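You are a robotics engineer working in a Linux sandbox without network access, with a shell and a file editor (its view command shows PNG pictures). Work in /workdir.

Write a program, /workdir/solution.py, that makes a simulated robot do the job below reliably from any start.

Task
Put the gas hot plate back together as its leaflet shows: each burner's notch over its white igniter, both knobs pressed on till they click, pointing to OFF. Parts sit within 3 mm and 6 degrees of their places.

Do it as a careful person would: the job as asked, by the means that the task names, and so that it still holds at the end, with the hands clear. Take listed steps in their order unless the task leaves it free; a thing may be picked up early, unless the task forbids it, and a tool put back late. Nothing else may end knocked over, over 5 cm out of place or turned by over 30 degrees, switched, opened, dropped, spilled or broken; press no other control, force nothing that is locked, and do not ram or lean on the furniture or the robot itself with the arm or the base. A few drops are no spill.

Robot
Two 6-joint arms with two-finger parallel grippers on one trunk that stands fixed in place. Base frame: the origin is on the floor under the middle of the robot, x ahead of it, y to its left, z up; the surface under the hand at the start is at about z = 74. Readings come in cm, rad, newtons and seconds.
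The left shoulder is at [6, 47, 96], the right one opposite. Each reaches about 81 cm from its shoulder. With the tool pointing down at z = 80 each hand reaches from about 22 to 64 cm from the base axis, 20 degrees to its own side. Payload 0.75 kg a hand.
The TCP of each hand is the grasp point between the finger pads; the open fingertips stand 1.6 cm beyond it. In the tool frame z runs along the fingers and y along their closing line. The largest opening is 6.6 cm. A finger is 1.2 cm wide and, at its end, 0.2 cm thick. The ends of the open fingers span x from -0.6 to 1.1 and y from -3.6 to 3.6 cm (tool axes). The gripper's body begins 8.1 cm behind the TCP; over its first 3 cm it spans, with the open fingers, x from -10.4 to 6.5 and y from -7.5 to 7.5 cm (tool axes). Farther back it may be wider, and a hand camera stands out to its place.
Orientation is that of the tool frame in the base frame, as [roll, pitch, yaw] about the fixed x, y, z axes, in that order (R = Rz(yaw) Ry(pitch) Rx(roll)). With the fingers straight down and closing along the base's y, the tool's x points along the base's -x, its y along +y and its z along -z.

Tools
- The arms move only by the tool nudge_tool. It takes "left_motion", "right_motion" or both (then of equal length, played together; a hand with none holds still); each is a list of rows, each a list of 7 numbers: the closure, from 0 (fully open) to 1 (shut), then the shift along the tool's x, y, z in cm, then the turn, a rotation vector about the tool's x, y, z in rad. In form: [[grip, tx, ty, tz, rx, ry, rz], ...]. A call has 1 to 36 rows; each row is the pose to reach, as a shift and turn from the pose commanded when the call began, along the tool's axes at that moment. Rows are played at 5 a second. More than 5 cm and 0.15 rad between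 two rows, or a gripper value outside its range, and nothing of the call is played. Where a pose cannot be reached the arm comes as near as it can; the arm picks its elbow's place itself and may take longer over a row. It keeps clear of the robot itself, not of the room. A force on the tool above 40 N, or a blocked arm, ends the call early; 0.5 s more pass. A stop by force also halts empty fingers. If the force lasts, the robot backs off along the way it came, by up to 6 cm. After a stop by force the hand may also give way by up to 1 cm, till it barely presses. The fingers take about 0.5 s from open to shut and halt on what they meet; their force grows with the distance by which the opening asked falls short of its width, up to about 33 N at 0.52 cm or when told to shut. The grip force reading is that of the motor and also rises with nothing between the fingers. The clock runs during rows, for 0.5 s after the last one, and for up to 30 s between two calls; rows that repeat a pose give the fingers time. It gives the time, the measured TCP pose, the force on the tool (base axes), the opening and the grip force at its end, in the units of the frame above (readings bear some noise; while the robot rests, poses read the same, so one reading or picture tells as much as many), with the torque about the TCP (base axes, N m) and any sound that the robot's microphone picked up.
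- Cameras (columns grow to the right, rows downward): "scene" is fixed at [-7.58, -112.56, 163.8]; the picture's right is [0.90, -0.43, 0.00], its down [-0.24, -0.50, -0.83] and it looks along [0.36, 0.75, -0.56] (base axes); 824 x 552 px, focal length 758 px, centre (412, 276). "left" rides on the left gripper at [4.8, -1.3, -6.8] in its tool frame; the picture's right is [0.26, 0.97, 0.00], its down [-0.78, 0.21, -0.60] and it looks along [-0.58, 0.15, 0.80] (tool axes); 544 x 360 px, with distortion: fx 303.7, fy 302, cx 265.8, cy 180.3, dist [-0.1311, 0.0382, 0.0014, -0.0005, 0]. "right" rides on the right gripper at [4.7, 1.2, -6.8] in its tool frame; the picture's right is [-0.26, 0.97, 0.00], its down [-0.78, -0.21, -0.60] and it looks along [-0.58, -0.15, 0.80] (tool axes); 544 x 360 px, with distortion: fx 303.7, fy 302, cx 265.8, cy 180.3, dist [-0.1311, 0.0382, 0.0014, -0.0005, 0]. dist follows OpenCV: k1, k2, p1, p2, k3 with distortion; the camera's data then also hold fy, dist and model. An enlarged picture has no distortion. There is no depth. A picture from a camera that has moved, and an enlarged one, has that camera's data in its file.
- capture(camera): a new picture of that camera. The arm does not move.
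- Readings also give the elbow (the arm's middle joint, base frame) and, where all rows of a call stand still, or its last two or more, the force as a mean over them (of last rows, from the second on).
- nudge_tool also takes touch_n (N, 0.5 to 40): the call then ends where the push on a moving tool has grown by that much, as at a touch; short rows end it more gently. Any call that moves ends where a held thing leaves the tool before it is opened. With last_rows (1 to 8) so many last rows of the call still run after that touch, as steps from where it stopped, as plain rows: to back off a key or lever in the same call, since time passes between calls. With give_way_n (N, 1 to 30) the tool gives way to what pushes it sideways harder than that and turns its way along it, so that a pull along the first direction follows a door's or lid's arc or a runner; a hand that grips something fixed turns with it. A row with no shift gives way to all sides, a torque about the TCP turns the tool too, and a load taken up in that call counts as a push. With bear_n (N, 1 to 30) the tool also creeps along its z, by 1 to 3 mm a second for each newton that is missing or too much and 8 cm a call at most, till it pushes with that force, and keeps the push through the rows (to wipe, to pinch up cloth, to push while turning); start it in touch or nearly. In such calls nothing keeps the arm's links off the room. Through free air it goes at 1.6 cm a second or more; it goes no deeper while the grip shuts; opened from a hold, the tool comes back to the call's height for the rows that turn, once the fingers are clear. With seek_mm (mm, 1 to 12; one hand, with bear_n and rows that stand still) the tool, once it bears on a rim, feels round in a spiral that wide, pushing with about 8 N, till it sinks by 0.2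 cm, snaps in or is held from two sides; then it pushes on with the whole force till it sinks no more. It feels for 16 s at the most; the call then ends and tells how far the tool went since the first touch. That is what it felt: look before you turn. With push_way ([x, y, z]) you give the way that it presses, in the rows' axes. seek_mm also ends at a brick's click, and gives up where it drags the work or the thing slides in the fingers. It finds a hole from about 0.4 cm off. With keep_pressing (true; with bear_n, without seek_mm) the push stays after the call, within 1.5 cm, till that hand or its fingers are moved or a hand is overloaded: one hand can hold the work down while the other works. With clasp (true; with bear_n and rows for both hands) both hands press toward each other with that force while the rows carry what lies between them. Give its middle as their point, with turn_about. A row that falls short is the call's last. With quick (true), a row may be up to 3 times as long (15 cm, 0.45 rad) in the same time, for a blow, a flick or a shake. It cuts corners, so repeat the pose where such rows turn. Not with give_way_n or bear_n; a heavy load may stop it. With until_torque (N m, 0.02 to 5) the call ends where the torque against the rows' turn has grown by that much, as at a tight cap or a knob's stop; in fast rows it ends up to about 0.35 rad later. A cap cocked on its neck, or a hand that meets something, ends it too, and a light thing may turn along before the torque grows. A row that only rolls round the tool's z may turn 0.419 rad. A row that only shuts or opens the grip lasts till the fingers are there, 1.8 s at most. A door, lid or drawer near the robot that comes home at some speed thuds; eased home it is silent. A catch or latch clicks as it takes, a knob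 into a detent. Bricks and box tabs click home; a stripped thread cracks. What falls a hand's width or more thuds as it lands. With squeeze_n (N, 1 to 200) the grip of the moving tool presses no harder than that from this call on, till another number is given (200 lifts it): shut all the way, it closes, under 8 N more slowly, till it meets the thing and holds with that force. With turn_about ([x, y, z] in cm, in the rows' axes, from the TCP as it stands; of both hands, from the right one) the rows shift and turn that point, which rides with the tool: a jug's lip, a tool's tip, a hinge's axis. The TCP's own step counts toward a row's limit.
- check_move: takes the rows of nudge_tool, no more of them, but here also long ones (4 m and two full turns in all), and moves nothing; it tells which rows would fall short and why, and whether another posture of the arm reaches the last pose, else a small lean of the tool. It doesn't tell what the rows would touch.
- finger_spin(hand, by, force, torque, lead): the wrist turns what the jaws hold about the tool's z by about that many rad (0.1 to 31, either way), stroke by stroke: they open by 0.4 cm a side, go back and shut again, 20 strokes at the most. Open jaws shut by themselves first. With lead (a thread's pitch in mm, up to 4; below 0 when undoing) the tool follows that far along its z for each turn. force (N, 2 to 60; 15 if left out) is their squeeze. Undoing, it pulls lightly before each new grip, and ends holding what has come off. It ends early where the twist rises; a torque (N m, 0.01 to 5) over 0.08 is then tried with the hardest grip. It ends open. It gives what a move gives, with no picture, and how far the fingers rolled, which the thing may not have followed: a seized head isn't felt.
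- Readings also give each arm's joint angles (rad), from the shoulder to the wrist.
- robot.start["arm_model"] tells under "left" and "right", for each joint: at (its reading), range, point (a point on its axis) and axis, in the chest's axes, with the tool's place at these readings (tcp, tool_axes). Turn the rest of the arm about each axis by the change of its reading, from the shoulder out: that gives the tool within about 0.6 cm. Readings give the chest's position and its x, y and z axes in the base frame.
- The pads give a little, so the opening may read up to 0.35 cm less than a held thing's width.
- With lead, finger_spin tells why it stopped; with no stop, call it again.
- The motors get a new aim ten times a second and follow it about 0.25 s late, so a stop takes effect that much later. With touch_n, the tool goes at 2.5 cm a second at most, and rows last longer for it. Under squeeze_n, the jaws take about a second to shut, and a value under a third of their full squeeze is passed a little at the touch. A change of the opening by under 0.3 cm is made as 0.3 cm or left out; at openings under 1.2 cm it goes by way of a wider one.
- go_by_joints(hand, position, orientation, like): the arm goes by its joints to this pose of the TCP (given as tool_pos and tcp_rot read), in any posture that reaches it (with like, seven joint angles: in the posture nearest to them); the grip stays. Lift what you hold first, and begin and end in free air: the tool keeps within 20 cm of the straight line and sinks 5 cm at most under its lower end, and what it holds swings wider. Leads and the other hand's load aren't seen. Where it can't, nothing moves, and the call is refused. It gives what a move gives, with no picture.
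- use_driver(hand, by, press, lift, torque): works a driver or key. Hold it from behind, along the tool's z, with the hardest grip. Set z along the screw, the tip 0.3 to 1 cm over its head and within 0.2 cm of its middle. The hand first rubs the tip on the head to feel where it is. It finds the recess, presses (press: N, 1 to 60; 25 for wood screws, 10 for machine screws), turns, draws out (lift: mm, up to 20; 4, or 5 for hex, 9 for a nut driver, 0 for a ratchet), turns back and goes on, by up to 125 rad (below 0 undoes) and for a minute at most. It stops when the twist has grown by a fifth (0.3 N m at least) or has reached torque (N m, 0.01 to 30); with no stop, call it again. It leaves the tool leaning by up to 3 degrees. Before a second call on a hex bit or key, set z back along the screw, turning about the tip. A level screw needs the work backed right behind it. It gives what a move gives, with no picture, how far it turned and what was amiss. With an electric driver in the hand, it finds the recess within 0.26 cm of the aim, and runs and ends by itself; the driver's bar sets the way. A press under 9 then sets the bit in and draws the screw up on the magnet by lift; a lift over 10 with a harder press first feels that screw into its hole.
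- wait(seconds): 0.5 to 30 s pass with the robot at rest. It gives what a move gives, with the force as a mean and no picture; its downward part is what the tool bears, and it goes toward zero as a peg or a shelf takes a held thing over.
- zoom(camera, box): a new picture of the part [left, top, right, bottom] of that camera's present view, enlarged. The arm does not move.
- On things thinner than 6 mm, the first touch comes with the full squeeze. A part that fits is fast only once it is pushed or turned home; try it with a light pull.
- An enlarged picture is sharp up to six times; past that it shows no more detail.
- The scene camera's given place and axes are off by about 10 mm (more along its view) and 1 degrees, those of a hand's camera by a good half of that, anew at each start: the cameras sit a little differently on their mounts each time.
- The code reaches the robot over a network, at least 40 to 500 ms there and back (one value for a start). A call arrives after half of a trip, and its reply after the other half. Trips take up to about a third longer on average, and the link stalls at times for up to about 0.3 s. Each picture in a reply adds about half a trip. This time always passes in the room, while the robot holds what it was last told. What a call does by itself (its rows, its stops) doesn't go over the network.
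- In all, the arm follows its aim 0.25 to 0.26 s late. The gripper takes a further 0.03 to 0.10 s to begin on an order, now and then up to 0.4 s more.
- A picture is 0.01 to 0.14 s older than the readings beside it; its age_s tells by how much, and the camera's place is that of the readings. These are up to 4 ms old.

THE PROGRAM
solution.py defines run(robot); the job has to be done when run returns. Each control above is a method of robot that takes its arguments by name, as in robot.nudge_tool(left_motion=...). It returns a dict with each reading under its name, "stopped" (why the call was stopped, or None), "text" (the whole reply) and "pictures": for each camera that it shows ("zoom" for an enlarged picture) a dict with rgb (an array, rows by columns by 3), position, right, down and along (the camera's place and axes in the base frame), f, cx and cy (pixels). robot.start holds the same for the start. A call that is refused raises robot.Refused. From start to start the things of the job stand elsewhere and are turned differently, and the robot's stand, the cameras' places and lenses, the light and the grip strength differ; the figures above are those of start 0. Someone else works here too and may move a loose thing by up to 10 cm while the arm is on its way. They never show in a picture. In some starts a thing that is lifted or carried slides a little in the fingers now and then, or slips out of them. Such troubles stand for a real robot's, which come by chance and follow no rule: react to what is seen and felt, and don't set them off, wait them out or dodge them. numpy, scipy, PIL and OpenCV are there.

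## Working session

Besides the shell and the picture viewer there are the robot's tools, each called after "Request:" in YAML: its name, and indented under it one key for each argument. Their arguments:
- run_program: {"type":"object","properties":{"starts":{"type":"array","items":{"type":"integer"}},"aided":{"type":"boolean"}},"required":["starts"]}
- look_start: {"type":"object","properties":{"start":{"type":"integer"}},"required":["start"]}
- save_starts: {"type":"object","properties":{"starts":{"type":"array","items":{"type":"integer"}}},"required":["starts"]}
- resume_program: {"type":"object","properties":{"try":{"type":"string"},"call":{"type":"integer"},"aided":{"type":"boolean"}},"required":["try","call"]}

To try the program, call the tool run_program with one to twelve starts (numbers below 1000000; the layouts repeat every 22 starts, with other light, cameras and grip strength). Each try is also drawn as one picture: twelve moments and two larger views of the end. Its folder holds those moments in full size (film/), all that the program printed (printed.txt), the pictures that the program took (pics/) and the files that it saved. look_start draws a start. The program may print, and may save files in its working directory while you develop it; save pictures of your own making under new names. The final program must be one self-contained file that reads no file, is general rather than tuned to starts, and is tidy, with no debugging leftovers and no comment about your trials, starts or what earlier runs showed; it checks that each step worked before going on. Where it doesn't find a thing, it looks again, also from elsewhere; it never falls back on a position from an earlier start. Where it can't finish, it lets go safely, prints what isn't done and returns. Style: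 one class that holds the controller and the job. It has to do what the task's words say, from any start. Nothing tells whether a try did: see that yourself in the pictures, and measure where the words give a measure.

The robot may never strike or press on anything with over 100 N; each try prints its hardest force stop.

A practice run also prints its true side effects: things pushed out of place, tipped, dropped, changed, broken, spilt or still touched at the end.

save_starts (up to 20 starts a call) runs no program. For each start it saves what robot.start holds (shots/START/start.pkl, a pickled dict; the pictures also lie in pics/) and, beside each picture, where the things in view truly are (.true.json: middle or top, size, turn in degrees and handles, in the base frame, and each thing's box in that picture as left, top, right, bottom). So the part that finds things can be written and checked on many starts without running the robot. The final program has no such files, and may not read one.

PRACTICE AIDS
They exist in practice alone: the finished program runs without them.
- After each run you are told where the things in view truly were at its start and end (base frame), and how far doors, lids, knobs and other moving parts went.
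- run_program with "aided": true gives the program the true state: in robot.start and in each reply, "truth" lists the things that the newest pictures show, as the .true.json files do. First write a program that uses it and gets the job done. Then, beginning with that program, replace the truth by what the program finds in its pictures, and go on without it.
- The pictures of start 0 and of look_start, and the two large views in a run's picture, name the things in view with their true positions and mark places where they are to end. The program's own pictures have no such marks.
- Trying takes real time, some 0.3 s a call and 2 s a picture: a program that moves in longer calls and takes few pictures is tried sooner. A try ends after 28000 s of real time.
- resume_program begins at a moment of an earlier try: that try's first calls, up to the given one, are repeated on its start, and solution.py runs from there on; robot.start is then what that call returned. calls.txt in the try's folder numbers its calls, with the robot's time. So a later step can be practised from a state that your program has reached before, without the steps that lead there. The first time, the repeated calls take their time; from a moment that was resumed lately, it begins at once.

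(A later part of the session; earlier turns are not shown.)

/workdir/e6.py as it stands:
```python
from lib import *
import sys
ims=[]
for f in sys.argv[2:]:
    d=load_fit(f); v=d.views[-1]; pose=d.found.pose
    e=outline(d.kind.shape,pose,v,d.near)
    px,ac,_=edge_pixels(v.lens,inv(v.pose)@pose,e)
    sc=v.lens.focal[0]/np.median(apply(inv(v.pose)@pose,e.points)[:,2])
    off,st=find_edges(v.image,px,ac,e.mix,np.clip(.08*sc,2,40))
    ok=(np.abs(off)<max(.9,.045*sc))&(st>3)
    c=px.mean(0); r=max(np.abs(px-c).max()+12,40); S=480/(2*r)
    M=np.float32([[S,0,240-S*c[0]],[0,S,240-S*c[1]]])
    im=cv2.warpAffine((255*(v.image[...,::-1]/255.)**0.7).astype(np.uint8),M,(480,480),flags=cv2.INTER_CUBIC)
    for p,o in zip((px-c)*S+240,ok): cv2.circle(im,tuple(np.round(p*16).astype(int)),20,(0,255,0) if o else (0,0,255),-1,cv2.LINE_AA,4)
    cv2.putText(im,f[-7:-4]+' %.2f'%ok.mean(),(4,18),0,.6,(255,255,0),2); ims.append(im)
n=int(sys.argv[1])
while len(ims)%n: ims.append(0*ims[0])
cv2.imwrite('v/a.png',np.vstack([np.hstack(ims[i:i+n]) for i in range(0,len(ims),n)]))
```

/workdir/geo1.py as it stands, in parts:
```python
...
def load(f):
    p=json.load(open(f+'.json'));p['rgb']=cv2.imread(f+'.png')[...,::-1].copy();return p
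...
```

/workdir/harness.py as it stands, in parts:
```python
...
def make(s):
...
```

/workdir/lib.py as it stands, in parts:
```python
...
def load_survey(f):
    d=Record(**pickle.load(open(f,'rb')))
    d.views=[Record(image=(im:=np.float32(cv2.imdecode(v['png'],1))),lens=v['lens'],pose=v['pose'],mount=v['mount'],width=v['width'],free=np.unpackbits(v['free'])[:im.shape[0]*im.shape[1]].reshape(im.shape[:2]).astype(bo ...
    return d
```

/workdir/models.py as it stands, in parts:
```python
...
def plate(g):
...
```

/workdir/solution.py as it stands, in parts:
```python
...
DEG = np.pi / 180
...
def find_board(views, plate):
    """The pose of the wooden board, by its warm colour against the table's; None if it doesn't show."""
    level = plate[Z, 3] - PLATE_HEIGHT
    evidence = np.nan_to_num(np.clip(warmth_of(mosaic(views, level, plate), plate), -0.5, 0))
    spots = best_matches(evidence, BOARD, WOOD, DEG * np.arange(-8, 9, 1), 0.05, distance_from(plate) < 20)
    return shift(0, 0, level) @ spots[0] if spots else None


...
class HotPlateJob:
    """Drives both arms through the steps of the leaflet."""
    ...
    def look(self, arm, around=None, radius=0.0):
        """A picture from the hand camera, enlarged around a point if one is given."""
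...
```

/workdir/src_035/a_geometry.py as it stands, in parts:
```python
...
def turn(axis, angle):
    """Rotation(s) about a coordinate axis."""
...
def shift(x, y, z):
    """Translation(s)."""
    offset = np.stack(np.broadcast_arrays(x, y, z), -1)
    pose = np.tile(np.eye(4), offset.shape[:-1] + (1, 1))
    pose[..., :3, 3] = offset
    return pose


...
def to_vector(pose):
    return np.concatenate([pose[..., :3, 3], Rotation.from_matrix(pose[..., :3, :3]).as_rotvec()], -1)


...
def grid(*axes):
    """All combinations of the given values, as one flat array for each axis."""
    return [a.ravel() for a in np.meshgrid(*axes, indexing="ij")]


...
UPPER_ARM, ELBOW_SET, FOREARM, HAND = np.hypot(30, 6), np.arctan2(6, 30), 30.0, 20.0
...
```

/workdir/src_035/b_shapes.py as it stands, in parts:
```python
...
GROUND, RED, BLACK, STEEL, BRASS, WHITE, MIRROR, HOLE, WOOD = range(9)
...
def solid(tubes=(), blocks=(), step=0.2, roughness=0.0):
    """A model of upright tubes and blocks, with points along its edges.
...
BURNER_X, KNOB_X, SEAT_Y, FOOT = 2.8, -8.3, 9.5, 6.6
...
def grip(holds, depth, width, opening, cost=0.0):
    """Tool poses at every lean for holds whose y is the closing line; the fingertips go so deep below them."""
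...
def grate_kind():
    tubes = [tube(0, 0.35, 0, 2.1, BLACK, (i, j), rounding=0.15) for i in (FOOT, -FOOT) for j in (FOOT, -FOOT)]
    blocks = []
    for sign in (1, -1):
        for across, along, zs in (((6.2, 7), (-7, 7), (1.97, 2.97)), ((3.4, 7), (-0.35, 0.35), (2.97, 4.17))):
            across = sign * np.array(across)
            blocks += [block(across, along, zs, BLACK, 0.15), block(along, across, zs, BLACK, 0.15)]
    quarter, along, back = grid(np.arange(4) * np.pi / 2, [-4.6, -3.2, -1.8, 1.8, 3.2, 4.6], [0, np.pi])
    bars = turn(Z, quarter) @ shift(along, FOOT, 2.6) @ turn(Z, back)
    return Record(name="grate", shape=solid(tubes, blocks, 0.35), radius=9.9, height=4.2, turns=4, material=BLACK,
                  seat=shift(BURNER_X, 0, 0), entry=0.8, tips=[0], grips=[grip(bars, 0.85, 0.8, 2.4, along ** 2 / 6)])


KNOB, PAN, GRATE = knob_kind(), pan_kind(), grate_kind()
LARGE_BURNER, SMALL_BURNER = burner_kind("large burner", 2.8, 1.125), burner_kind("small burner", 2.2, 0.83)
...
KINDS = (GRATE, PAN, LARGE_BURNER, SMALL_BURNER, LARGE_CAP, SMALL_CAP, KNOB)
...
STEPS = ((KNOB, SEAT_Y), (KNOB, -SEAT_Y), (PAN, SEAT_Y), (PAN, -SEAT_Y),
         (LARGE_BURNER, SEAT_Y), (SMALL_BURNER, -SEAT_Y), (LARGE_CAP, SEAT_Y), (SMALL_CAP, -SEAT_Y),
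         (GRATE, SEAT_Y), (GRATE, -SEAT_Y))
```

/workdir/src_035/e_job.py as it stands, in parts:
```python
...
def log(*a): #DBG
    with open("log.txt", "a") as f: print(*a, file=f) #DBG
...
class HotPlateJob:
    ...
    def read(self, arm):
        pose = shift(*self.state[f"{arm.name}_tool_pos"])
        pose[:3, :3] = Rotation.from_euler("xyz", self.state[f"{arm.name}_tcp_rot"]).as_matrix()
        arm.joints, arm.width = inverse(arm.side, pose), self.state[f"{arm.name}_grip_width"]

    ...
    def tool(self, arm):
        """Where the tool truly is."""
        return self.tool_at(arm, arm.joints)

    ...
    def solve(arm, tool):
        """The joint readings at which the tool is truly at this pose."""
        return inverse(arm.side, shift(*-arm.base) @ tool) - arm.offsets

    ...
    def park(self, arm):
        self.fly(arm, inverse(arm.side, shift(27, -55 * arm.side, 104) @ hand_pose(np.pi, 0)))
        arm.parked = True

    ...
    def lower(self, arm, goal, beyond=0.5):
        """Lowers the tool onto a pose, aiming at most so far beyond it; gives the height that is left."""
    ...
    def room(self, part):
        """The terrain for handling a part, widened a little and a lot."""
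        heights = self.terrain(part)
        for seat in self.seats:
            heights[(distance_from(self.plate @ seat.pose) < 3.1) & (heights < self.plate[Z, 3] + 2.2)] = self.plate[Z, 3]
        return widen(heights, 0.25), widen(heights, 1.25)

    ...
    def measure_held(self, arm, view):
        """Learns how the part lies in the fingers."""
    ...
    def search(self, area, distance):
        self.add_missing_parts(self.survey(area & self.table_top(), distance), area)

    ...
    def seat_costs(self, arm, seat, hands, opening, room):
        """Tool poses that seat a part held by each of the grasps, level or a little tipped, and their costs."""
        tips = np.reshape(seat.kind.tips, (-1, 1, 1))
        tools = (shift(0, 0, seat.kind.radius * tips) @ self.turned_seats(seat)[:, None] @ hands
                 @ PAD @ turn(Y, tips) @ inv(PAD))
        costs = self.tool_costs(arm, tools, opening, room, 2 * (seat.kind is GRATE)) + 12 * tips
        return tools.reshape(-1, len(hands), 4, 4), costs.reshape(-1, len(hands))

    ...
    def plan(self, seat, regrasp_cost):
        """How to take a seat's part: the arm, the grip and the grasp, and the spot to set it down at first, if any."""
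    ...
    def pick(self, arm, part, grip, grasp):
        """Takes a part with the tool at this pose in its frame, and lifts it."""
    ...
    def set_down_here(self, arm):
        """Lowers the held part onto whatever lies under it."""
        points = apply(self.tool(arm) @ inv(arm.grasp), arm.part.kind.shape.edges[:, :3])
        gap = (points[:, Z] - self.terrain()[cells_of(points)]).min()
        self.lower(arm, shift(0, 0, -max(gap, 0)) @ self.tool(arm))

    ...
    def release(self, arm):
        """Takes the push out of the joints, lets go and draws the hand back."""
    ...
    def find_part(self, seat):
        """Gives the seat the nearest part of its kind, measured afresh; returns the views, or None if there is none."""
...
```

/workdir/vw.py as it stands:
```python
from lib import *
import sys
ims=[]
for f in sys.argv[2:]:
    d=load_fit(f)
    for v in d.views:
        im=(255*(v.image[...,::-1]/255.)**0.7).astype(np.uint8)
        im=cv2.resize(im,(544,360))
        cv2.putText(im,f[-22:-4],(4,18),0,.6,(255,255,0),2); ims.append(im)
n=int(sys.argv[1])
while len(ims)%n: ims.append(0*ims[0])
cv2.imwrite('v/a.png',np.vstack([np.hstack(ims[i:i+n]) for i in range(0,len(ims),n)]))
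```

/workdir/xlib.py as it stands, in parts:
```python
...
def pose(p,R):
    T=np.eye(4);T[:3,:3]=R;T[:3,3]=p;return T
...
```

```bash
cd /workdir; cat x_common.py | head -60; cat x4.py; grep -n "calls\|grate" runs/035_start6/calls.txt | head -3; awk '$2>1715 && $2<1800' runs/035_start6/calls.txt | paste -sd' ' | cut -c1-900
```

```text
def setup(robot):
    np.set_printoptions(precision=3, suppress=True, linewidth=170)
    job = HotPlateJob(robot)
    for arm in job.arms:
        job.park(arm)
    job.find_hot_plate()
    job.calibrate()
    names = {"burner knob": (KNOB, 90), "drip pan": (PAN, 0), "large burner": (LARGE_BURNER, -90), "small burner": (SMALL_BURNER, -90),
             "large burner cap": (LARGE_CAP, 0), "small burner cap": (SMALL_CAP, 0), "burner grate": (GRATE, 0)}
    for t in robot.start["truth"]:
        if t["name"] in names:
            kind, d = names[t["name"]]
            tilt = t["tilt"] * DEG * (1 if kind is GRATE else -1)
            job.parts.append(Record(kind=kind, pose=shift(*t["centre"]) @ turn(Y, tilt) @ turn(Z, (t["yaw"] + d) * DEG) @ shift(0, 0, -kind.height / 2)))
    return job


def true_of(job, part):
    r = job.robot.capture(camera="scene")
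    c = apply(part.pose, np.array([[0, 0, part.kind.height / 2]]))[0]
    t = min([t for t in r["truth"] if part.kind.name.split()[-1] in t["name"].split()[-1]], key=lambda t: norm(np.array(t["centre"]) - c), default=None)
    return t and (t["centre"], t["yaw"], t["tilt"])


def sounds(job):
    return [l[:160] for l in job.state["text"].split("\n") if not l.startswith(("left_", "right_", "chest", "time", "truth"))][:3]
def run(robot):
    np.set_printoptions(precision=2, suppress=True, linewidth=170)
    job=HotPlateJob(robot); arm=job.arms[0]; arm.opening=0
    def F():
        f=job.state[arm.name+'_ft_force']; return round(f[0]*np.cos(arm.joints[0])-f[1]*np.sin(arm.joints[0])),round(f[2])
    def go(name,q,step=1.0,quiet=False):
        try:
            job.play(arm,list(np.linspace(arm.aim,q,2+int(np.abs(q-arm.aim).max()/DEG/step))[1:])); ok='ok'
        except Stopped: ok='STOP'
        log("RES",name,ok,arm.joints[[1,2,4]],'aim-q',((arm.aim-arm.joints)/DEG),F())
        job.get_in_step(arm)
    D=lambda s=0,e=0,w=0,r=0: arm.aim+DEG*np.array([0,s,e,r,w,0])
    go('up',D(-16,-2),2)
    go('swing',np.r_[0.3,arm.aim[1:]],2)
    for e,s in ((1.45,0.5),(1.2,0.6),(1.05,0.65),(0.95,0.7),(0.85,0.75),(0.76,0.8)):
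        q=arm.aim.copy(); q[2]=e-3*DEG; go('extend',q,1.5)
        q[1]=s; q[2]=e; go('down',q,1.5)
        go('down2',D(3,3,-4,3))
        go('up',D(-9,-5,4,-3),0.7)
524 1716.3 s nudge_tool 525 1718.2 s nudge_tool 526 1718.3 s capture 527 1725.5 s nudge_tool 528 1732.2 s nudge_tool 529 1738.8 s nudge_tool 530 1742.2 s nudge_tool 531 1749.0 s nudge_tool 532 1755.6 s nudge_tool 533 1760.8 s nudge_tool 534 1760.9 s zoom 535 1767.8 s nudge_tool 536 1774.6 s nudge_tool 537 1776.8 s nudge_tool 538 1776.9 s zoom 539 1784.5 s nudge_tool 540 1791.1 s nudge_tool 541 1791.9 s nudge_tool 542 1792.0 s zoom 543 1796.0 s nudge_tool 544 1796.1 s zoom 545 1797.7 s nudge_tool
```

```bash
cd /workdir; python e6.py 4 runs/035_start1/fit035.pkl runs/035_start1/fit041.pkl runs/035_start6/fit015.pkl runs/035_start6/fit016.pkl runs/035_start7/fit010.pkl runs/035_start7/fit011.pkl runs/035_start7/fit009.pkl runs/035_start7/fit006.pkl; sed -n 40,64p runs/035_start7/log.txt | sed 's/ err \[.*//' | awk '{$1=$1};1' | cut -c1-130
```

```text
[fit4] knob 1.00 88 n1 [31.88 -4.04 75.22] tilt 0.0 yaw 113.1
settle 0 miss 0.13 h 0.43
lower 0.1 [-0.08 -0.01 0.33] [-1.2, -4.3, 5.8]
lower -0.11 [-0.1 -0.06 0.06] [-3.8, -8.2, 5.0]
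at grasp [ 0.029 0.116 -0.053 -0.002 0.001 -0. ]
width 3.22
[fit5] knob 1.00 53 n1 [31.97 -3.86 78.32] tilt 0.6 yaw 112.3
held width 3.22 [-0.036 -0.005 0.026 -0.008 0.002 0.001]
place tip 0 [ 0.65 0.94 0.93 -0.39 0.85 -2.52]
[fit6] knob 0.98 55 n1 [ 62.03 -11.11 85.59] tilt 0.4 yaw 178.5
held width 3.22 [-0.037 -0.005 0.022 -0.007 0.002 -0.002]
plate 0.93 161 [-0.042 -0.041 -0.04 0. -0. 0. ]
[fit7] knob 0.98 55 n1 [ 62.06 -11.21 82.78] tilt 0.5 yaw 178.2
held width 3.22 [-0.032 -0.003 0.013 -0.008 0.001 -0.002]
plate 0.87 99 [-0.031 -0.035 -0.028 0. 0. 0.001]
settle 0 miss 0.16 h -0.13
[fit8] knob 1.00 56 n1 [ 62.27 -11.09 82.84] tilt 0.1 yaw 178.2
held width 3.22 [-0.033 -0.004 0.013 -0.008 0.001 0. ]
plate 0.88 96 [-0.034 -0.022 -0.022 0. 0. 0.001]
settle 1 miss 0.11 h -0.08
[fit9] knob 1.00 56 n1 [ 62.07 -11.2 82.83] tilt 0.3 yaw 178.5
held width 3.22 [-0.033 -0.004 0.014 -0.008 0.001 -0.001]
plate 0.90 103 [-0.043 -0.041 0.006 0. 0. 0.001]
settle 2 miss 0.15 h -0.12
[fit10] knob 1.00 56 n1 [ 62.26 -11.09 83.13] tilt 0.2 yaw 178.4
```

View /workdir/v/a.png

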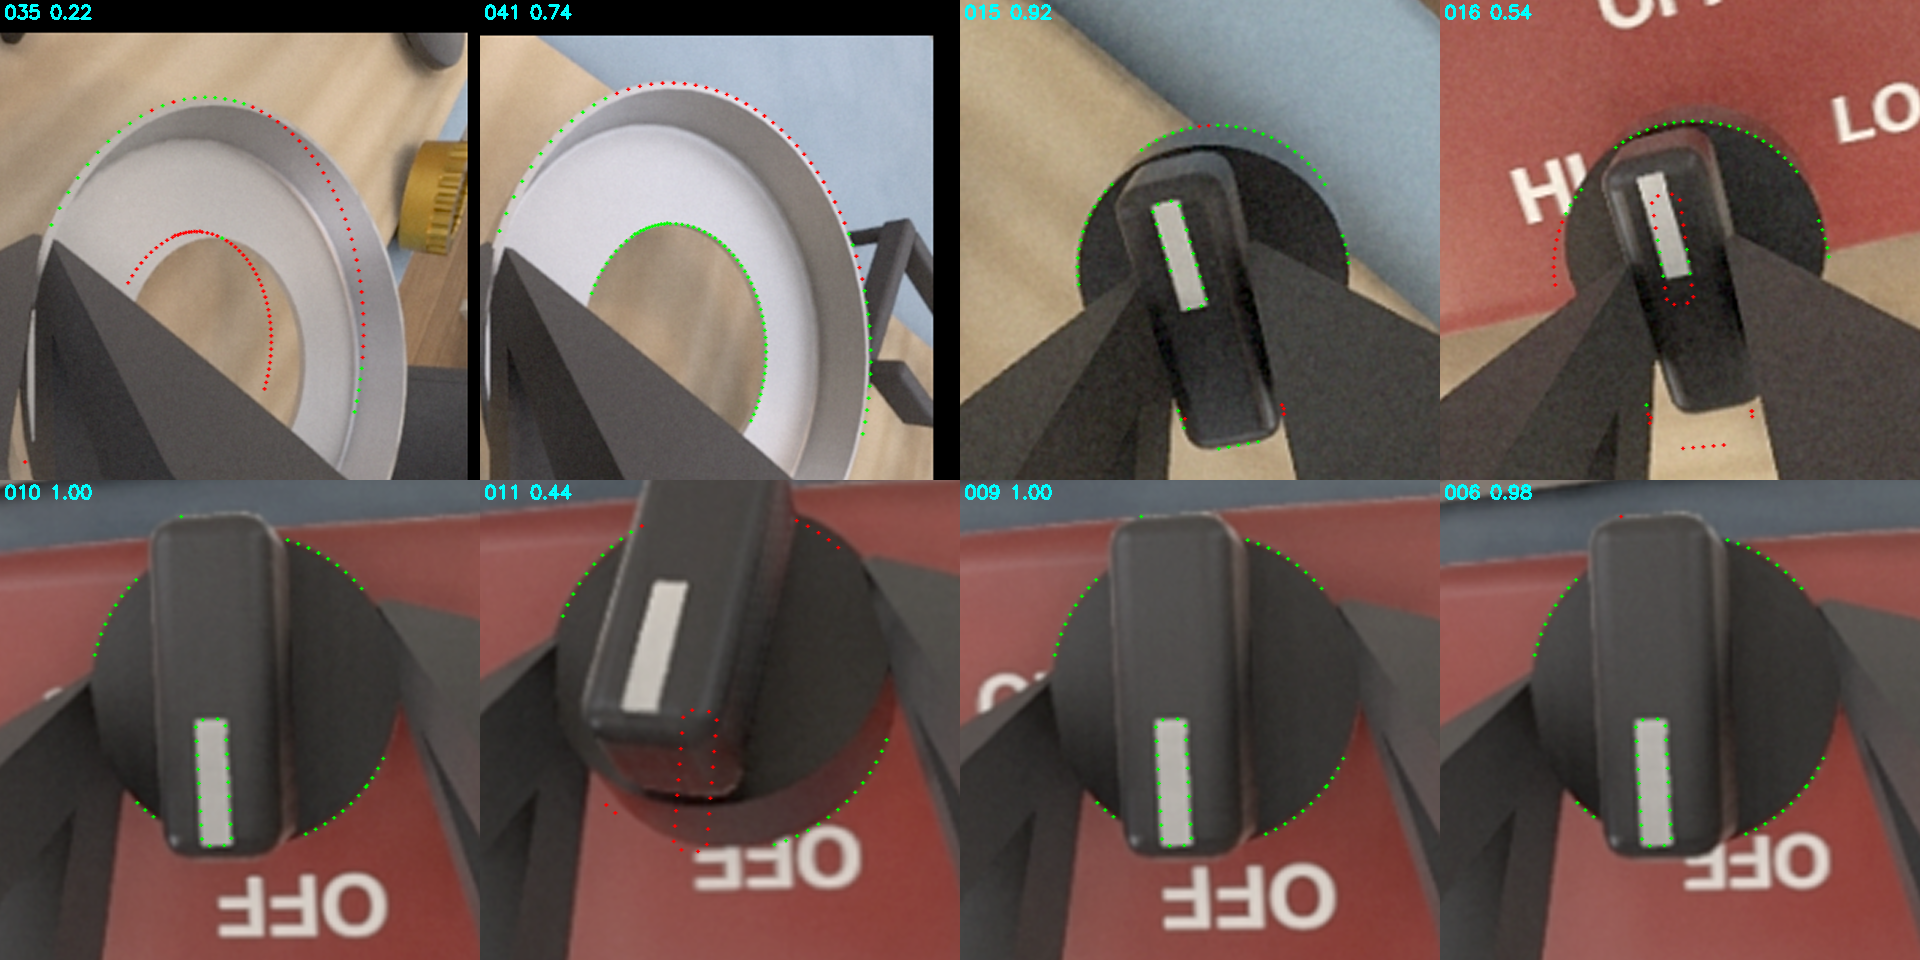

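```bash
cd /workdir; grep -n "SURVEY\|found\|closer\|^==\|TROUBLE\|calibrated" runs/035_start9/log.txt | cut -c1-110 | head -60; cat s1.py s2.py
```

```text
21:calibrated [50.75 -4.98 81.03] -0.1 rms [0.64 0.95 1.06 0.81 0.69 0.48] 18
24:   SURVEY 1 11
25:   found grate 1.00 [54.  34.9 74.9] tilt 5 yaw 79
26:   found grate 0.96 [ 53.7 -35.9  75.5] tilt 0 yaw -0
27:   found drip pan 0.90 [ 37.  -42.1  75.3] tilt 1 yaw 7
28:   found drip pan 0.87 [32.6 35.5 75.4] tilt 3 yaw -0
29:   found large cap 0.87 [28.3  5.5 75.3] tilt 2 yaw 0
30:   found small burner 0.86 [33.9 -4.9 75.4] tilt 3 yaw -66
31:   found large burner 0.72 [59.1 20.3 75.3] tilt 1 yaw -108
32:   found knob 0.71 [27.2 -4.8 75.4] tilt 33 yaw -81
33:   found small cap 0.68 [ 27.4 -25.6  75.9] tilt 41 yaw -0
34:   closer look knob [25.5   14.75  75.432]
35:   closer look knob [59.    -0.5   81.032]
36:== knob 9.5 660.2
72:== knob -9.5 747.3
73:   SURVEY 2 12
74:   closer look knob [27.25  15.5   75.432]
75:   closer look knob [29.75   4.5   75.432]
76:   closer look knob [ 47.75  -35.75   75.432]
77:   closer look knob [55.25  40.5   75.432]
78:   closer look knob [60.75  39.5   75.432]
79:   SURVEY 3 12
80:   closer look knob [27.5   19.25  75.432]
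81:   closer look knob [27.5   15.    75.432]
82:   closer look knob [29.75   4.5   75.432]
83:   closer look knob [47.    30.25  75.432]
84:   closer look knob [46.75  -2.25  81.032]
85:   SURVEY 4 12
86:   found knob 0.70 [27.3 17.1 75.2] tilt 34 yaw -18
132:== drip pan 9.5 2199.6
164:== drip pan -9.5 2308.3
192:== large burner 9.5 2414.7
197:   TROUBLE the large burner is no longer where it lay
199:   SURVEY 5 3
200:   found large burner 0.84 [49.2 19.3 75.4] tilt 0 yaw -109
246:== small burner -9.5 2710.6
280:== large cap 9.5 2835.8
308:== small cap -9.5 2951.4
310:   SURVEY 6 3
311:   closer look small cap [ 26.25  -26.75   75.432]
312:   SURVEY 7 12
313:   closer look small cap [ 26.25  -27.     75.432]
314:   closer look small cap [ 42.75  -14.75   81.032]
315:   closer look small cap [42.5    4.5   81.032]
316:   closer look small cap [25.5   20.25  75.432]
317:   closer look small cap [53.25   3.    81.032]
318:   SURVEY 8 12
319:   closer look small cap [42.75   4.5   81.032]
320:   closer look small cap [ 42.75  -14.5    81.032]
321:   closer look small cap [ 26.5   -26.75   75.432]
322:   closer look small cap [54.25   3.25  81.032]
323:   closer look small cap [ 69.75  -38.25   75.432]
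324:   SURVEY 9 10
325:   closer look small cap [ 26.5   -26.     75.432]
326:   closer look small cap [ 42.5   -14.75   81.032]
327:   found small cap 0.66 [ 43.  -14.4  81.3] tilt 46 yaw -0
from lib import *
import sys
rows=[]
for f in sys.argv[1:]:
    d=load_survey(f); print(f,len(d.views),[v.pose[:3,3].round() .tolist() for v in d.views])
    best=np.full(MAP_X.shape,np.inf); mos=np.zeros(MAP_X.shape+(3,),np.float32)
    for v in d.views:
        c,seen=from_above(v,d.plate[2,3]-4.6); dist=np.where(seen,distance_from(v.pose),np.inf)
        m=dist<best; mos[m]=c[m]; best=np.minimum(best,dist)
    rows.append(mos[20:290,40:600][::-1,::-1,::-1])
im=np.vstack([np.hstack(rows[i:i+2]) for i in range(0,len(rows),2)])
cv2.imwrite('v/a.png',np.uint8(im))
exec(open('harness.py').read())
exec(open('lib.py').read().split('from mont import mont')[1])
for f in sys.argv[1:]:
    d=load_survey(f); t0=time.time(); s=int(re.search(r'start(\d+)',f)[1]); truth=truth_of(s)
    job=make(s); true=job.parts; job.plate=d.plate; job.parts=[Record(kind=KINDS[n],pose=p) for n,p in d.parts]; n0=len(job.parts)
    job.board=find_board(d.views,d.plate) if not d.parts else d.board
    L=[]; log=lambda *a:L.append(a); job.look_from_above=lambda *a:[]
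    KD=KINDS; KINDS=tuple(k for k in (GRATE,PAN,LARGE_BURNER,SMALL_BURNER,LARGE_CAP,SMALL_CAP,KNOB))
    job.add_missing_parts(d.views,job.around_board()); KINDS=KD
    out=[]
    for p,l in zip(job.parts[n0:],L):
        t=min((t for t in true if t.kind is p.kind),key=lambda t:norm((t.pose-p.pose)[:3,3])); e=inv(t.pose)@p.pose
        out.append(f"{''.join(w[0] for w in p.kind.name.split())}{l[0].split()[-1][1:]} d{norm(middle_of(t)-middle_of(p)):.1f}"+(f"t{tilt_of(e)/DEG:.0f}" if tilt_of(e)>5*DEG else '')+(f"y{yaw_of(e)/DEG:.0f}" if p.kind.turns==1 and abs(yaw_of(e))>10*DEG else ''))
    print(f[5:],len(job.parts),' | '.join(out),[(l[1],l[2].round().tolist()) for l in L if 'closer' in l[0]],f'{time.time()-t0:.0f}s',flush=True)
```

```bash
cd /workdir; sed -n 308,312p runs/035_start9/log.txt | cut -c1-120; ls runs/035_start9/pics | wc -l; python s1.py runs/035_start9/survey1.pkl runs/035_start9/survey7.pkl >/dev/null; cp v/a.png v/b.png; n=$(sed -n 309p runs/035_start9/log.txt | grep -o 'fit[0-9]*' | tr -d fit); python vw.py 2 runs/035_start9/fit0$n.pkl; python -c "
import cv2,numpy as np
a=cv2.imread('v/a.png');b=cv2.imread('v/b.png');w=max(a.shape[1],b.shape[1])
b=(255*(b/255.)**0.7).astype(np.uint8)
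p=lambda i:np.pad(i,((0,0),(0,w-i.shape[1]),(0,0)))
cv2.imwrite('v/a.png',np.vstack([p(a),p(b)]))"; python - <<'EOF'
import json,glob
for f in glob.glob('/workdir/shots/9/pics/*scene*.true.json'):
    for t in json.load(open(f))['things']:
        if 'cap' in t['name'] or 'knob' in t['name']: print(t)
EOF
```

```text
== small cap -9.5 2951.4
      [fit80] small cap 0.21 41 n1 [ 27.44 -25.56  75.88] tilt 41.2 yaw -0.3
   SURVEY 6 3
   closer look small cap [ 26.25  -26.75   75.432]
   SURVEY 7 12
436
{'name': 'large burner cap', 'centre': [28.7, 5.7, 75.8], 'size': [5.8, 5.8, 1.2], 'yaw': -10.0, 'tilt': 0, 'foot_top_z': [75.2, 76.4], 'box': [553, 297, 587, 321]}
{'name': 'small burner cap', 'centre': [27.5, -26.3, 75.5], 'size': [4.6, 4.6, 1.2], 'yaw': -106.0, 'tilt': 39, 'foot_top_z': [73.1, 77.8], 'box': [592, 209, 608, 228]}
{'name': 'burner knob', 'centre': [26.9, -4.8, 76.0], 'size': [3.4, 3.4, 2.7], 'yaw': 179.0, 'tilt': 30, 'foot_top_z': [74.0, 78.0], 'box': [577, 266, 596, 288]}
{'name': 'burner knob', 'centre': [26.8, 17.2, 76.0], 'size': [3.4, 3.4, 2.7], 'yaw': -112.0, 'tilt': 30, 'foot_top_z': [73.7, 78.2], 'box': [556, 343, 583, 369]}
```

View /workdir/v/a.png

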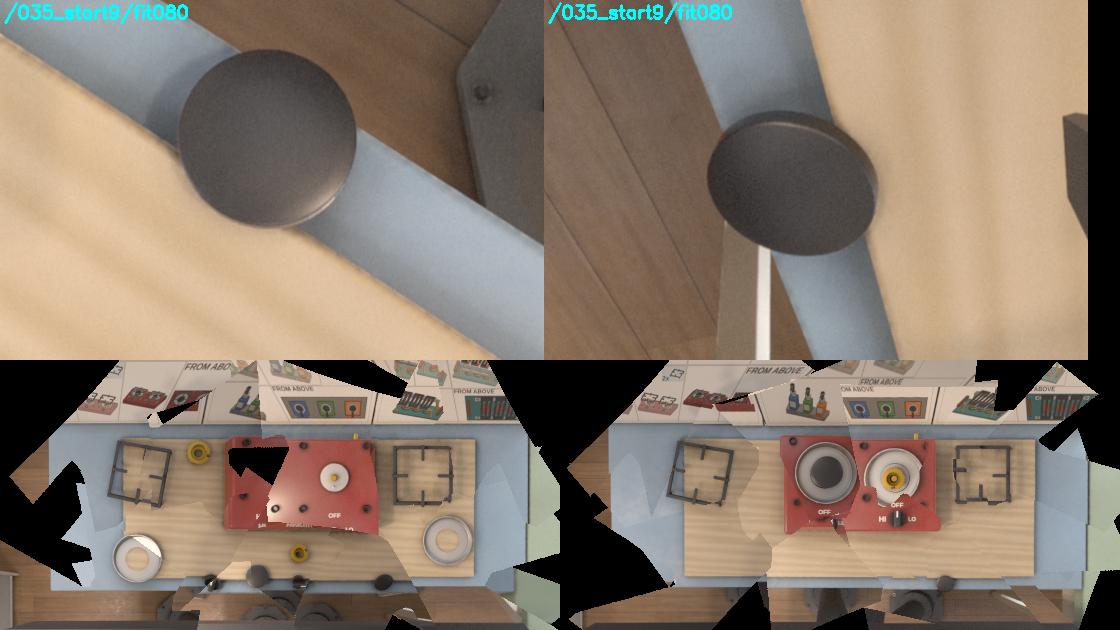

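```bash
cd /workdir; cat > sl.py <<'EOF'
import re,sys,glob,numpy as np
np.set_printoptions(precision=2,suppress=True)
for f in sys.argv[1:]:
    prev=None; out=[]; name=''
    for l in open(f+'/log.txt'):
        if l.startswith('=='): name=' '.join(l.split()[1:-1])
        if 'at grasp' in l: prev=None
        m=re.search(r'held width (\S+) \[(.*)\]',l)
        if m:
            v=np.array(m[2].split(),float)
            if prev is None:
                if abs(v[2])>0.3 or np.abs(v[3:]).max()>0.09: out.append(f"{name} first {v}")
            elif np.linalg.norm((v-prev)[:3])>0.25 or np.abs(v-prev)[3:].max()>0.07: out.append(f"{name} d {v-prev}")
            prev=v
        if 'slipped' in l or 'TROUBLE' in l and 'left the tool' in l: out.append(name+(' SLIPPED' if 'slipped' in l else ' OUT'))
    print(f,'; '.join(out))
EOF
python sl.py runs/035_* runs/025_* runs/024_* runs/023_* 2>&1 | cut -c1-600
```

```text
runs/035_start1 drip pan 9.5 SLIPPED; grate 9.5 OUT
runs/035_start11 knob 9.5 d [-0.16 -0.   -0.01  0.01  0.01 -0.13]; knob -9.5 first [-0.15 -0.01 -0.15  0.   -0.01  0.12]; drip pan 9.5 d [-0.08  0.    0.3   0.04  0.03  0.02]; small cap -9.5 OUT
runs/035_start13 knob 9.5 first [-0.39 -0.   -0.46  0.   -0.03 -0.03]; drip pan 9.5 first [-0.1   0.   -0.37  0.01  0.01  0.01]
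runs/035_start6 knob -9.5 SLIPPED; drip pan 9.5 first [-0.29 -0.01 -0.4   0.01  0.    0.01]; drip pan -9.5 first [-0.52  0.02 -0.34 -0.03  0.01 -0.01]; grate 9.5 SLIPPED
runs/035_start7 knob 9.5 SLIPPED; knob -9.5 first [-0.12  0.03 -0.17 -0.   -0.01  0.14]; knob -9.5 first [-0.06  0.01 -0.33  0.01 -0.01  0.01]
runs/035_start9 
runs/025_start1 knob -9.5 d [-0.05 -0.    0.12 -0.01 -0.21 -0.04]; drip pan 9.5 first [-0.13  0.   -0.45 -0.01  0.01 -0.01]; grate 9.5 SLIPPED
runs/025_start11 knob 9.5 d [ 0.17  0.   -0.06 -0.   -0.15  0.  ]
runs/025_start2 knob -9.5 first [-0.5   0.01 -0.17  0.01 -0.02 -0.18]
runs/025_start20 drip pan 9.5 first [-0.52 -0.01 -0.43  0.01 -0.03  0.  ]; drip pan 9.5 OUT; drip pan 9.5 first [-0.44 -0.01 -0.52  0.01 -0.01  0.  ]; small burner -9.5 first [-0.31 -0.01 -0.37 -0.   -0.01  0.01]; grate -9.5 d [-0.09  0.01 -0.04  0.   -0.16 -0.01]
runs/025_start7 
runs/025_start9 knob 9.5 first [-0.14 -0.02 -0.22  0.    0.01 -0.12]
runs/024_start0 large burner 9.5 d [-0.01  0.01 -0.03  0.    0.19 -0.02]; large burner 9.5 d [-0.01  0.    0.02  0.    0.19 -0.02]; large burner 9.5 d [ 0.03 -0.01  0.01 -0.01 -0.19  0.02]; large burner 9.5 d [ 0.   -0.    0.    0.    0.2  -0.02]
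runs/024_start1 knob 9.5 first [ 0.19 -0.01 -0.07  0.02 -0.17 -0.01]; knob -9.5 d [ 0.05  0.    0.38 -0.01 -0.01 -0.  ]
runs/024_start18 large burner 9.5 d [ 0.    0.01 -0.01  0.    0.18 -0.02]; large burner 9.5 d [-0.01  0.    0.04 -0.01 -0.18  0.03]; large burner 9.5 d [ 0.01 -0.   -0.05  0.01  0.16 -0.04]; large burner 9.5 d [-0.    0.01 -0.01  0.    0.19 -0.02]; large burner 9.5 first [ 0.48 -0.01  0.11  0.    0.   -0.18]
runs/024_start7 
Traceback (most recent call last):
  File "/workdir/sl.py", line 5, in <module>
    for l in open(f+'/log.txt'):
             ~~~~^^^^^^^^^^^^^^
FileNotFoundError: [Errno 2] No such file or directory: 'runs/023_start18/log.txt'
```

```bash
cd /workdir; cat p1.py; python - <<'EOF'
s=open('src/b_shapes.py').read()
old=s[s.index("    quarter, along, back = grid(np.arange(4)"):s.index("KNOB, PAN, GRATE = ")]
new='''    quarter, back = grid(np.arange(4) * np.pi / 2, [0, np.pi])
    spoke_ends = turn(Z, quarter) @ shift(0, 5.2, 4.1) @ turn(Z, back)
    return Record(name="grate", shape=solid(tubes, blocks, 0.35), radius=9.9, height=4.2, turns=4, material=BLACK,
                  seat=shift(BURNER_X, 0, 0), entry=0.8, tips=[0], grips=[grip(spoke_ends, 0.85, 3.6, 5.2)])


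'''
open('src/b_shapes.py','w').write(s.replace(old,new))
EOF
cat > p5.py <<'EOF'
exec(open('harness.py').read())
for s in map(int,sys.argv[1:]):
    job=make(s); out=[]
    L=[]; log=lambda *a:L.append(a)
    for seat in job.seats:
        free=[p for p in job.parts if p.kind is seat.kind and all(o.part is not p for o in job.seats)]
        seat.part=min(free,key=lambda p:norm((p.pose-job.plate@seat.pose)[:3,3]))
        if seat.kind is GRATE:
            try:
                arm,g,grasp,spot=job.plan(seat,4)
                def reach(t):
                    j=job.solve(arm,t); return UPPER_ARM*np.sin(j[1]+ELBOW_SET)+FOREARM*np.sin(j[1]+j[2])
                tools,c=job.seat_costs(arm,seat,grasp[None],g.opening,job.room(seat.part))
                t=tools.reshape(-1,4,4)[c.argmin()]
                out.append(f"{L[-1][0][8:]} {L[-1][1]} take {reach(seat.part.pose@grasp):.0f} put {reach(t):.0f} el {job.solve(arm,t)[2]:.2f}")
            except Trouble as e: out.append(str(e))
        seat.part.pose=job.plate@seat.pose
    print(s,' | '.join(out),flush=True)
EOF
(python p5.py $(seq 0 10) > o1.txt &  python p5.py $(seq 11 21) > o2.txt; wait); cat o1.txt o2.txt
```

```text
exec(open('harness.py').read())
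L=[]
def log(*a): L.append(a)
for s in map(int,sys.argv[1:]):
    job=make(s); out=[]; t=time.time()
    for seat in job.seats:
        free=[p for p in job.parts if p.kind is seat.kind and all(o.part is not p for o in job.seats)]
        if not free: out.append('??'); continue
        seat.part=part=min(free,key=lambda p:norm((p.pose-job.plate@seat.pose)[:3,3]))
        txt=''
        for k in range(3):
            try: arm,g,grasp,spot=job.plan(seat,4+5*k)
            except Trouble: txt+='INF'; break
            txt+=f"{L[-1][0].split()[2]}{arm.name[0]}"+('s' if g is not part.kind.grips[0] else '')+f"L{np.arcsin(grasp[2,0])/DEG:.0f}"
            if spot is None:
                tools,c=job.seat_costs(arm,seat,grasp[None],g.opening,job.room(part)); T=tools[c.argmin(),0]
                txt+=f"t{tilt_of(T@inv(grasp))/DEG:.0f}".replace('t0','')+f"e{job.solve(arm,T)[2]:.2f}"+('!' if part.kind is GRATE and too_far_to_lift(job.solve(arm,T)) else ''); break
            part.pose=spot; txt+='>'
        out.append(txt); part.pose=job.plate@seat.pose
    print(s,' '.join(out),f'{time.time()-t:.0f}s',flush=True)
0 cost 2.9 left w3.6 lean 37 None take 48 put 55 el 1.06 | cost 1.0 right w3.6 lean 22 None take 50 put 53 el 1.18
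1 the grate cannot be brought to its place | cost 1.5 right w3.6 lean 28 None take 52 put 53 el 1.17
2 cost 0.8 left w3.6 lean 22 None take 51 put 51 el 1.32 | cost 1.3 right w3.6 lean 25 None take 50 put 54 el 1.10
3 cost 6.5 left w3.6 lean 34 None take 50 put 57 el 0.90 | cost 2.8 right w3.6 lean 37 None take 52 put 55 el 1.06
4 cost 1.5 left w3.6 lean 31 None take 50 put 54 el 1.11 | cost 0.7 right w3.6 lean 19 None take 48 put 50 el 1.34
5 cost 0.9 left w3.6 lean 22 None take 48 put 52 el 1.22 | cost 1.1 right w3.6 lean 25 None take 47 put 52 el 1.21
6 cost 11.2 left w3.6 lean 40 None take 50 put 59 el 0.68 | cost 3.4 right w3.6 lean 37 None take 47 put 55 el 1.07
7 cost 0.5 right w3.6 lean 10 None take 50 put 50 el 1.35 | cost 0.8 left w3.6 lean 19 None take 46 put 51 el 1.32
8 cost 2.5 left w3.6 lean 40 None take 46 put 55 el 1.06 | cost 0.6 right w3.6 lean 16 None take 50 put 51 el 1.29
9 cost 1.4 left w3.6 lean 28 None take 48 put 54 el 1.14 | cost 0.7 right w3.6 lean 19 None take 47 put 50 el 1.36
10 cost 1.4 left w3.6 lean 28 None take 50 put 54 el 1.09 | cost 2.6 right w3.6 lean 34 None take 46 put 55 el 1.07
11 cost 2.9 left w3.6 lean 46 None take 48 put 55 el 1.07 | cost 2.0 right w3.6 lean 25 None take 55 put 54 el 1.12
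12 cost 2.2 left w3.6 lean 37 None take 52 put 55 el 1.07 | cost 0.5 right w3.6 lean 16 None take 49 put 50 el 1.36
13 cost 44.4 left w3.6 lean 7 [41.6 15.8] take 55 put 60 el 0.20 | cost 0.8 right w3.6 lean 19 None take 48 put 52 el 1.22
14 cost 12.1 left w3.6 lean 22 [41.1 14.1] take 53 put 60 el 0.20 | cost 0.8 right w3.6 lean 19 None take 51 put 52 el 1.26
15 cost 2.2 left w3.6 lean 37 None take 53 put 54 el 1.14 | cost 1.4 right w3.6 lean 25 None take 44 put 52 el 1.21
16 cost 2.7 left w3.6 lean 43 None take 48 put 55 el 1.05 | cost 1.3 right w3.6 lean 25 None take 51 put 54 el 1.10
17 cost 0.9 left w3.6 lean 16 None take 47 put 53 el 1.18 | cost 5.8 right w3.6 lean 46 None take 47 put 57 el 0.93
18 cost 2.9 left w3.6 lean 43 None take 53 put 55 el 1.06 | cost 0.9 right w3.6 lean 19 None take 50 put 53 el 1.18
19 cost 0.5 left w3.6 lean 13 None take 50 put 50 el 1.36 | cost 1.9 right w3.6 lean 34 None take 51 put 54 el 1.08
20 cost 9.2 left w3.6 lean 46 None take 43 put 58 el 0.78 | cost 0.8 right w3.6 lean 16 None take 50 put 53 el 1.19
21 cost 1.5 left w3.6 lean 22 None take 53 put 54 el 1.11 | cost 5.1 right w3.6 lean 46 None take 42 put 55 el 1.09
```

```bash
cd /workdir; cat > mkres.py <<'EOF'
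"""mkres.py run_dir step [extra.py] -> solution.py that resumes at that step (practice only)"""
exec(open('harness.py').read())
exec(open('lib.py').read().split('from mont import mont')[1])
import os
run,step=sys.argv[1],int(sys.argv[2])
lines=open(run+'/log.txt').read().split('\n')
heads=[i for i,l in enumerate(lines) if l.startswith('==')]
t=float(lines[heads[step]].split()[-1])
call=[int(l.split()[0]) for l in open(run+'/calls.txt') if l.strip() and float(l.split()[1])<=t+0.01][-1]
num=lambda s:[np.array(x.split(),float) for x in re.findall(r'\[([-\d. e]+)\]',s)]
i=max(i for i,l in enumerate(lines) if l.startswith('calibrated'))
plate=shift(*num(lines[i])[0])@turn(Z,float(lines[i].split(']')[1].split()[0])*DEG)
cal=[num(lines[i+k]) for k in (1,2)]
mounts={}
for f in sorted(glob.glob(run+'/fit*.pkl')):
    for v in pickle.load(open(f,'rb'))['views']: mounts[int(v['mount'][1,3]>0)]=v['mount']
    if len(mounts)==2: break
d=load_survey(run+'/survey1.pkl'); board=find_board(d.views,d.plate)
parts=[]
for l in lines[:heads[step]]:
    m=re.match(r'\s+found (.*) \d\.\d\d \[(.*)\] tilt (\S+) yaw (\S+)',l)
    if m:
        if sum(p[0]==m[1] for p in parts)>=sum(k.name==m[1] for k,_ in STEPS): continue
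        parts.append((m[1],(shift(*map(float,m[2].split()))@turn(Z,float(m[4])*DEG)).tolist()))
code=f'''

def run(robot):
    np.set_printoptions(precision=3, suppress=True, linewidth=170)
    job = HotPlateJob(robot)
    kinds = {{k.name: k for k in KINDS}}
    def calibrate():
        job.plate, job.board = np.array({plate.tolist()}), np.array({board.tolist()})
        for arm, (o, b), m in zip(job.arms, {[[c.tolist() for c in a] for a in cal]}, {[mounts[0].tolist(),mounts[1].tolist()]}):
            arm.offsets, arm.base, arm.mount = np.array(o) * DEG, np.array(b), np.array(m)
            job.look(arm)
        done = [s.kind for s in job.seats[:{step}]]
        job.parts = [Record(kind=kinds[n], pose=np.array(p), clicked=True) for n, p in {parts}]
        for seat in job.seats[:{step}]:
            free = [p for p in job.parts if p.kind is seat.kind and all(o.part is not p for o in job.seats)]
            if not free:
                free = [Record(kind=seat.kind, pose=np.eye(4), clicked=True)]; job.parts += free
            seat.part = min(free, key=lambda p: norm((p.pose - job.plate @ seat.pose)[:3, 3]))
            seat.part.pose, seat.done = job.plate @ seat.pose, True
    calibrate()
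    job.calibrate = job.take_stock = lambda: None
    install = job.install
    job.install = lambda seat: seat.done or install(seat)
'''
code+=open(sys.argv[3]).read() if len(sys.argv)>3 else ''
code+='    job.run()\n'
open('solution.py','w').write(''.join(open(f).read() for f in sorted(glob.glob('src/[a-e]_*.py')))+code)
print('resume',os.path.basename(run),'call',call)
EOF
python - <<'EOF'
s=open('src/b_shapes.py').read()
old=s[s.index("    quarter, back = grid(np.arange(4)"):s.index("KNOB, PAN, GRATE = ")]
new='''    quarter, back = grid(np.arange(4) * np.pi / 2, [0, np.pi])
    by_spoke = grip(turn(Z, quarter) @ shift(0, 5.2, 4.1) @ turn(Z, back), 0.85, 3.6, 5.2)
    quarter, along, back = grid(np.arange(4) * np.pi / 2, [-4.4, 4.4], [0, np.pi])
    by_frame = grip(turn(Z, quarter) @ shift(along, FOOT, 2.6) @ turn(Z, back), 1.7, 0.8, 2.2, 6.0)
    return Record(name="grate", shape=solid(tubes, blocks, 0.35), radius=9.9, height=4.2, turns=4, material=BLACK,
                  seat=shift(BURNER_X, 0, 0), entry=0.8, tips=[0], grips=[by_spoke, by_frame])


'''
open('src/b_shapes.py','w').write(s.replace(old,new))
EOF
(python p5.py 1 6 11 > o1.txt &  python p5.py 13 14 20 > o2.txt; wait); cat o1.txt o2.txt; python mkres.py runs/035_start11 9
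```

```text
1 cost 21.1 left w3.6 lean 22 [47.6 24.7] take 55 put 60 el 0.20 | cost 1.5 right w3.6 lean 28 None take 52 put 53 el 1.17
6 cost 11.2 left w3.6 lean 40 None take 50 put 59 el 0.68 | cost 3.4 right w3.6 lean 37 None take 47 put 55 el 1.07
11 cost 2.9 left w3.6 lean 46 None take 48 put 55 el 1.07 | cost 2.0 right w3.6 lean 25 None take 55 put 54 el 1.12
13 cost 14.1 left w0.8 lean 43 None take 55 put 57 el 0.89 | cost 0.8 right w3.6 lean 19 None take 48 put 52 el 1.22
14 cost 12.1 left w3.6 lean 22 [41.1 14.1] take 53 put 60 el 0.20 | cost 0.8 right w3.6 lean 19 None take 51 put 52 el 1.26
20 cost 9.2 left w3.6 lean 46 None take 43 put 58 el 0.78 | cost 0.8 right w3.6 lean 16 None take 50 put 53 el 1.19
resume 035_start11 call 660
```

```bash
cd /workdir; cat > ex1.py <<'EOF'
    seat = job.seats[9]
    arm = job.arms[1]
    for a in job.arms: job.park(a)
    grips = list(GRATE.grips)
    for g in (grips[1], grips[0], grips[1]):
        GRATE.grips = [g]
        try:
            job.find_part(seat)
            arm, grip_, grasp, spot = job.plan(seat, 40)
            job.pick(arm, seat.part, grip_, grasp)
            job.lower(arm, shift(0, 0, -1.2) @ job.tool(arm))
            for n in (40, 30, 26, 23, 20, 17, 14, 11, 9, 7, 5):
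                job.state = robot.nudge_tool(**{arm.name + "_motion": [[1, 0, 0, 0, 0, 0, 0]] * 10}, squeeze_n=n)
                job.read(arm)
                log("SQUEEZE", g.width, n, job.state[arm.name + "_grasp_force"], arm.width, job.state["stopped"])
                job.measure_held(arm, job.look(arm))
                if abs(to_vector(inv(arm.planned) @ arm.grasp)[3:]).max() > 0.06: break
        except Trouble as t:
            log("TROUBLE", t)
        robot.nudge_tool(**{arm.name + "_motion": [[1, 0, 0, 0, 0, 0, 0]]}, squeeze_n=200)
        if arm.part: job.set_down_here(arm)
        job.release(arm)
    return
EOF
python mkres.py runs/035_start11 9 ex1.py
```

```text
resume 035_start11 call 660
```

Request:
resume_program:
  try: "035_start11"
  call: 660

```text
start 11: the program ran to its end; ended at 2736 s after 155 calls; force stops 1, the hardest at 44 N; side effects: none; picture: runs/036_start11/film.png
truly, at the start (base frame, cm): gas hot plate middle [56.5, -4.9, 79.1], turned -89.0 degrees; drip pan middle [36.7, 32.8, 75.9], turned -70.0 degrees; large burner middle [34.7, 13.2, 76.2], turned 33.0 degrees; large burner cap middle [38.1, 4.8, 75.8], turned -89.0 degrees; burner grate middle [58.3, 29.1, 77.3], turned -92.0 degrees; drip pan middle [40.6, -44.7, 75.9], turned -107.0 degrees; small burner middle [36.9, -25.8, 76.2], turned -85.0 degrees; small burner cap middle [40.9, -15.4, 75.8], turned -88.0 degrees; burner grate middle [63.1, -33.6, 76.7], turned 6.0 degrees; burner knob middle [31.3, 3.0, 76.0], turned 20.0 degrees; burner knob middle [31.5, -6.5, 76.0], turned 28.0 degrees; hot plate board middle [50.2, -5.0, 74.6], turned -89.0 degrees
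truly, at the end (base frame, cm): gas hot plate middle [56.6, -4.8, 79.1], turned -89.0 degrees; drip pan middle [58.5, 4.6, 81.5], turned 98.0 degrees; large burner middle [58.4, 4.7, 82.4], turned -89.0 degrees; large burner cap middle [58.4, 4.7, 83.4], turned -157.0 degrees; burner grate middle [58.5, 4.6, 82.9], turned 1.0 degrees; drip pan middle [58.8, -14.3, 81.5], turned 90.0 degrees; small burner middle [58.7, -14.3, 82.4], turned -89.0 degrees; burner grate middle [62.8, -33.1, 76.7], turned 4.0 degrees; burner knob middle [47.3, 4.5, 82.4], turned -77.0 degrees; hot plate board middle [50.3, -5.0, 74.6], turned -89.0 degrees; tealight warmer leaflet middle [81.9, -49.5, 87.3], turned -90.0 degrees; soap dispenser leaflet middle [81.9, -7.0, 87.3], turned -90.0 degrees
```

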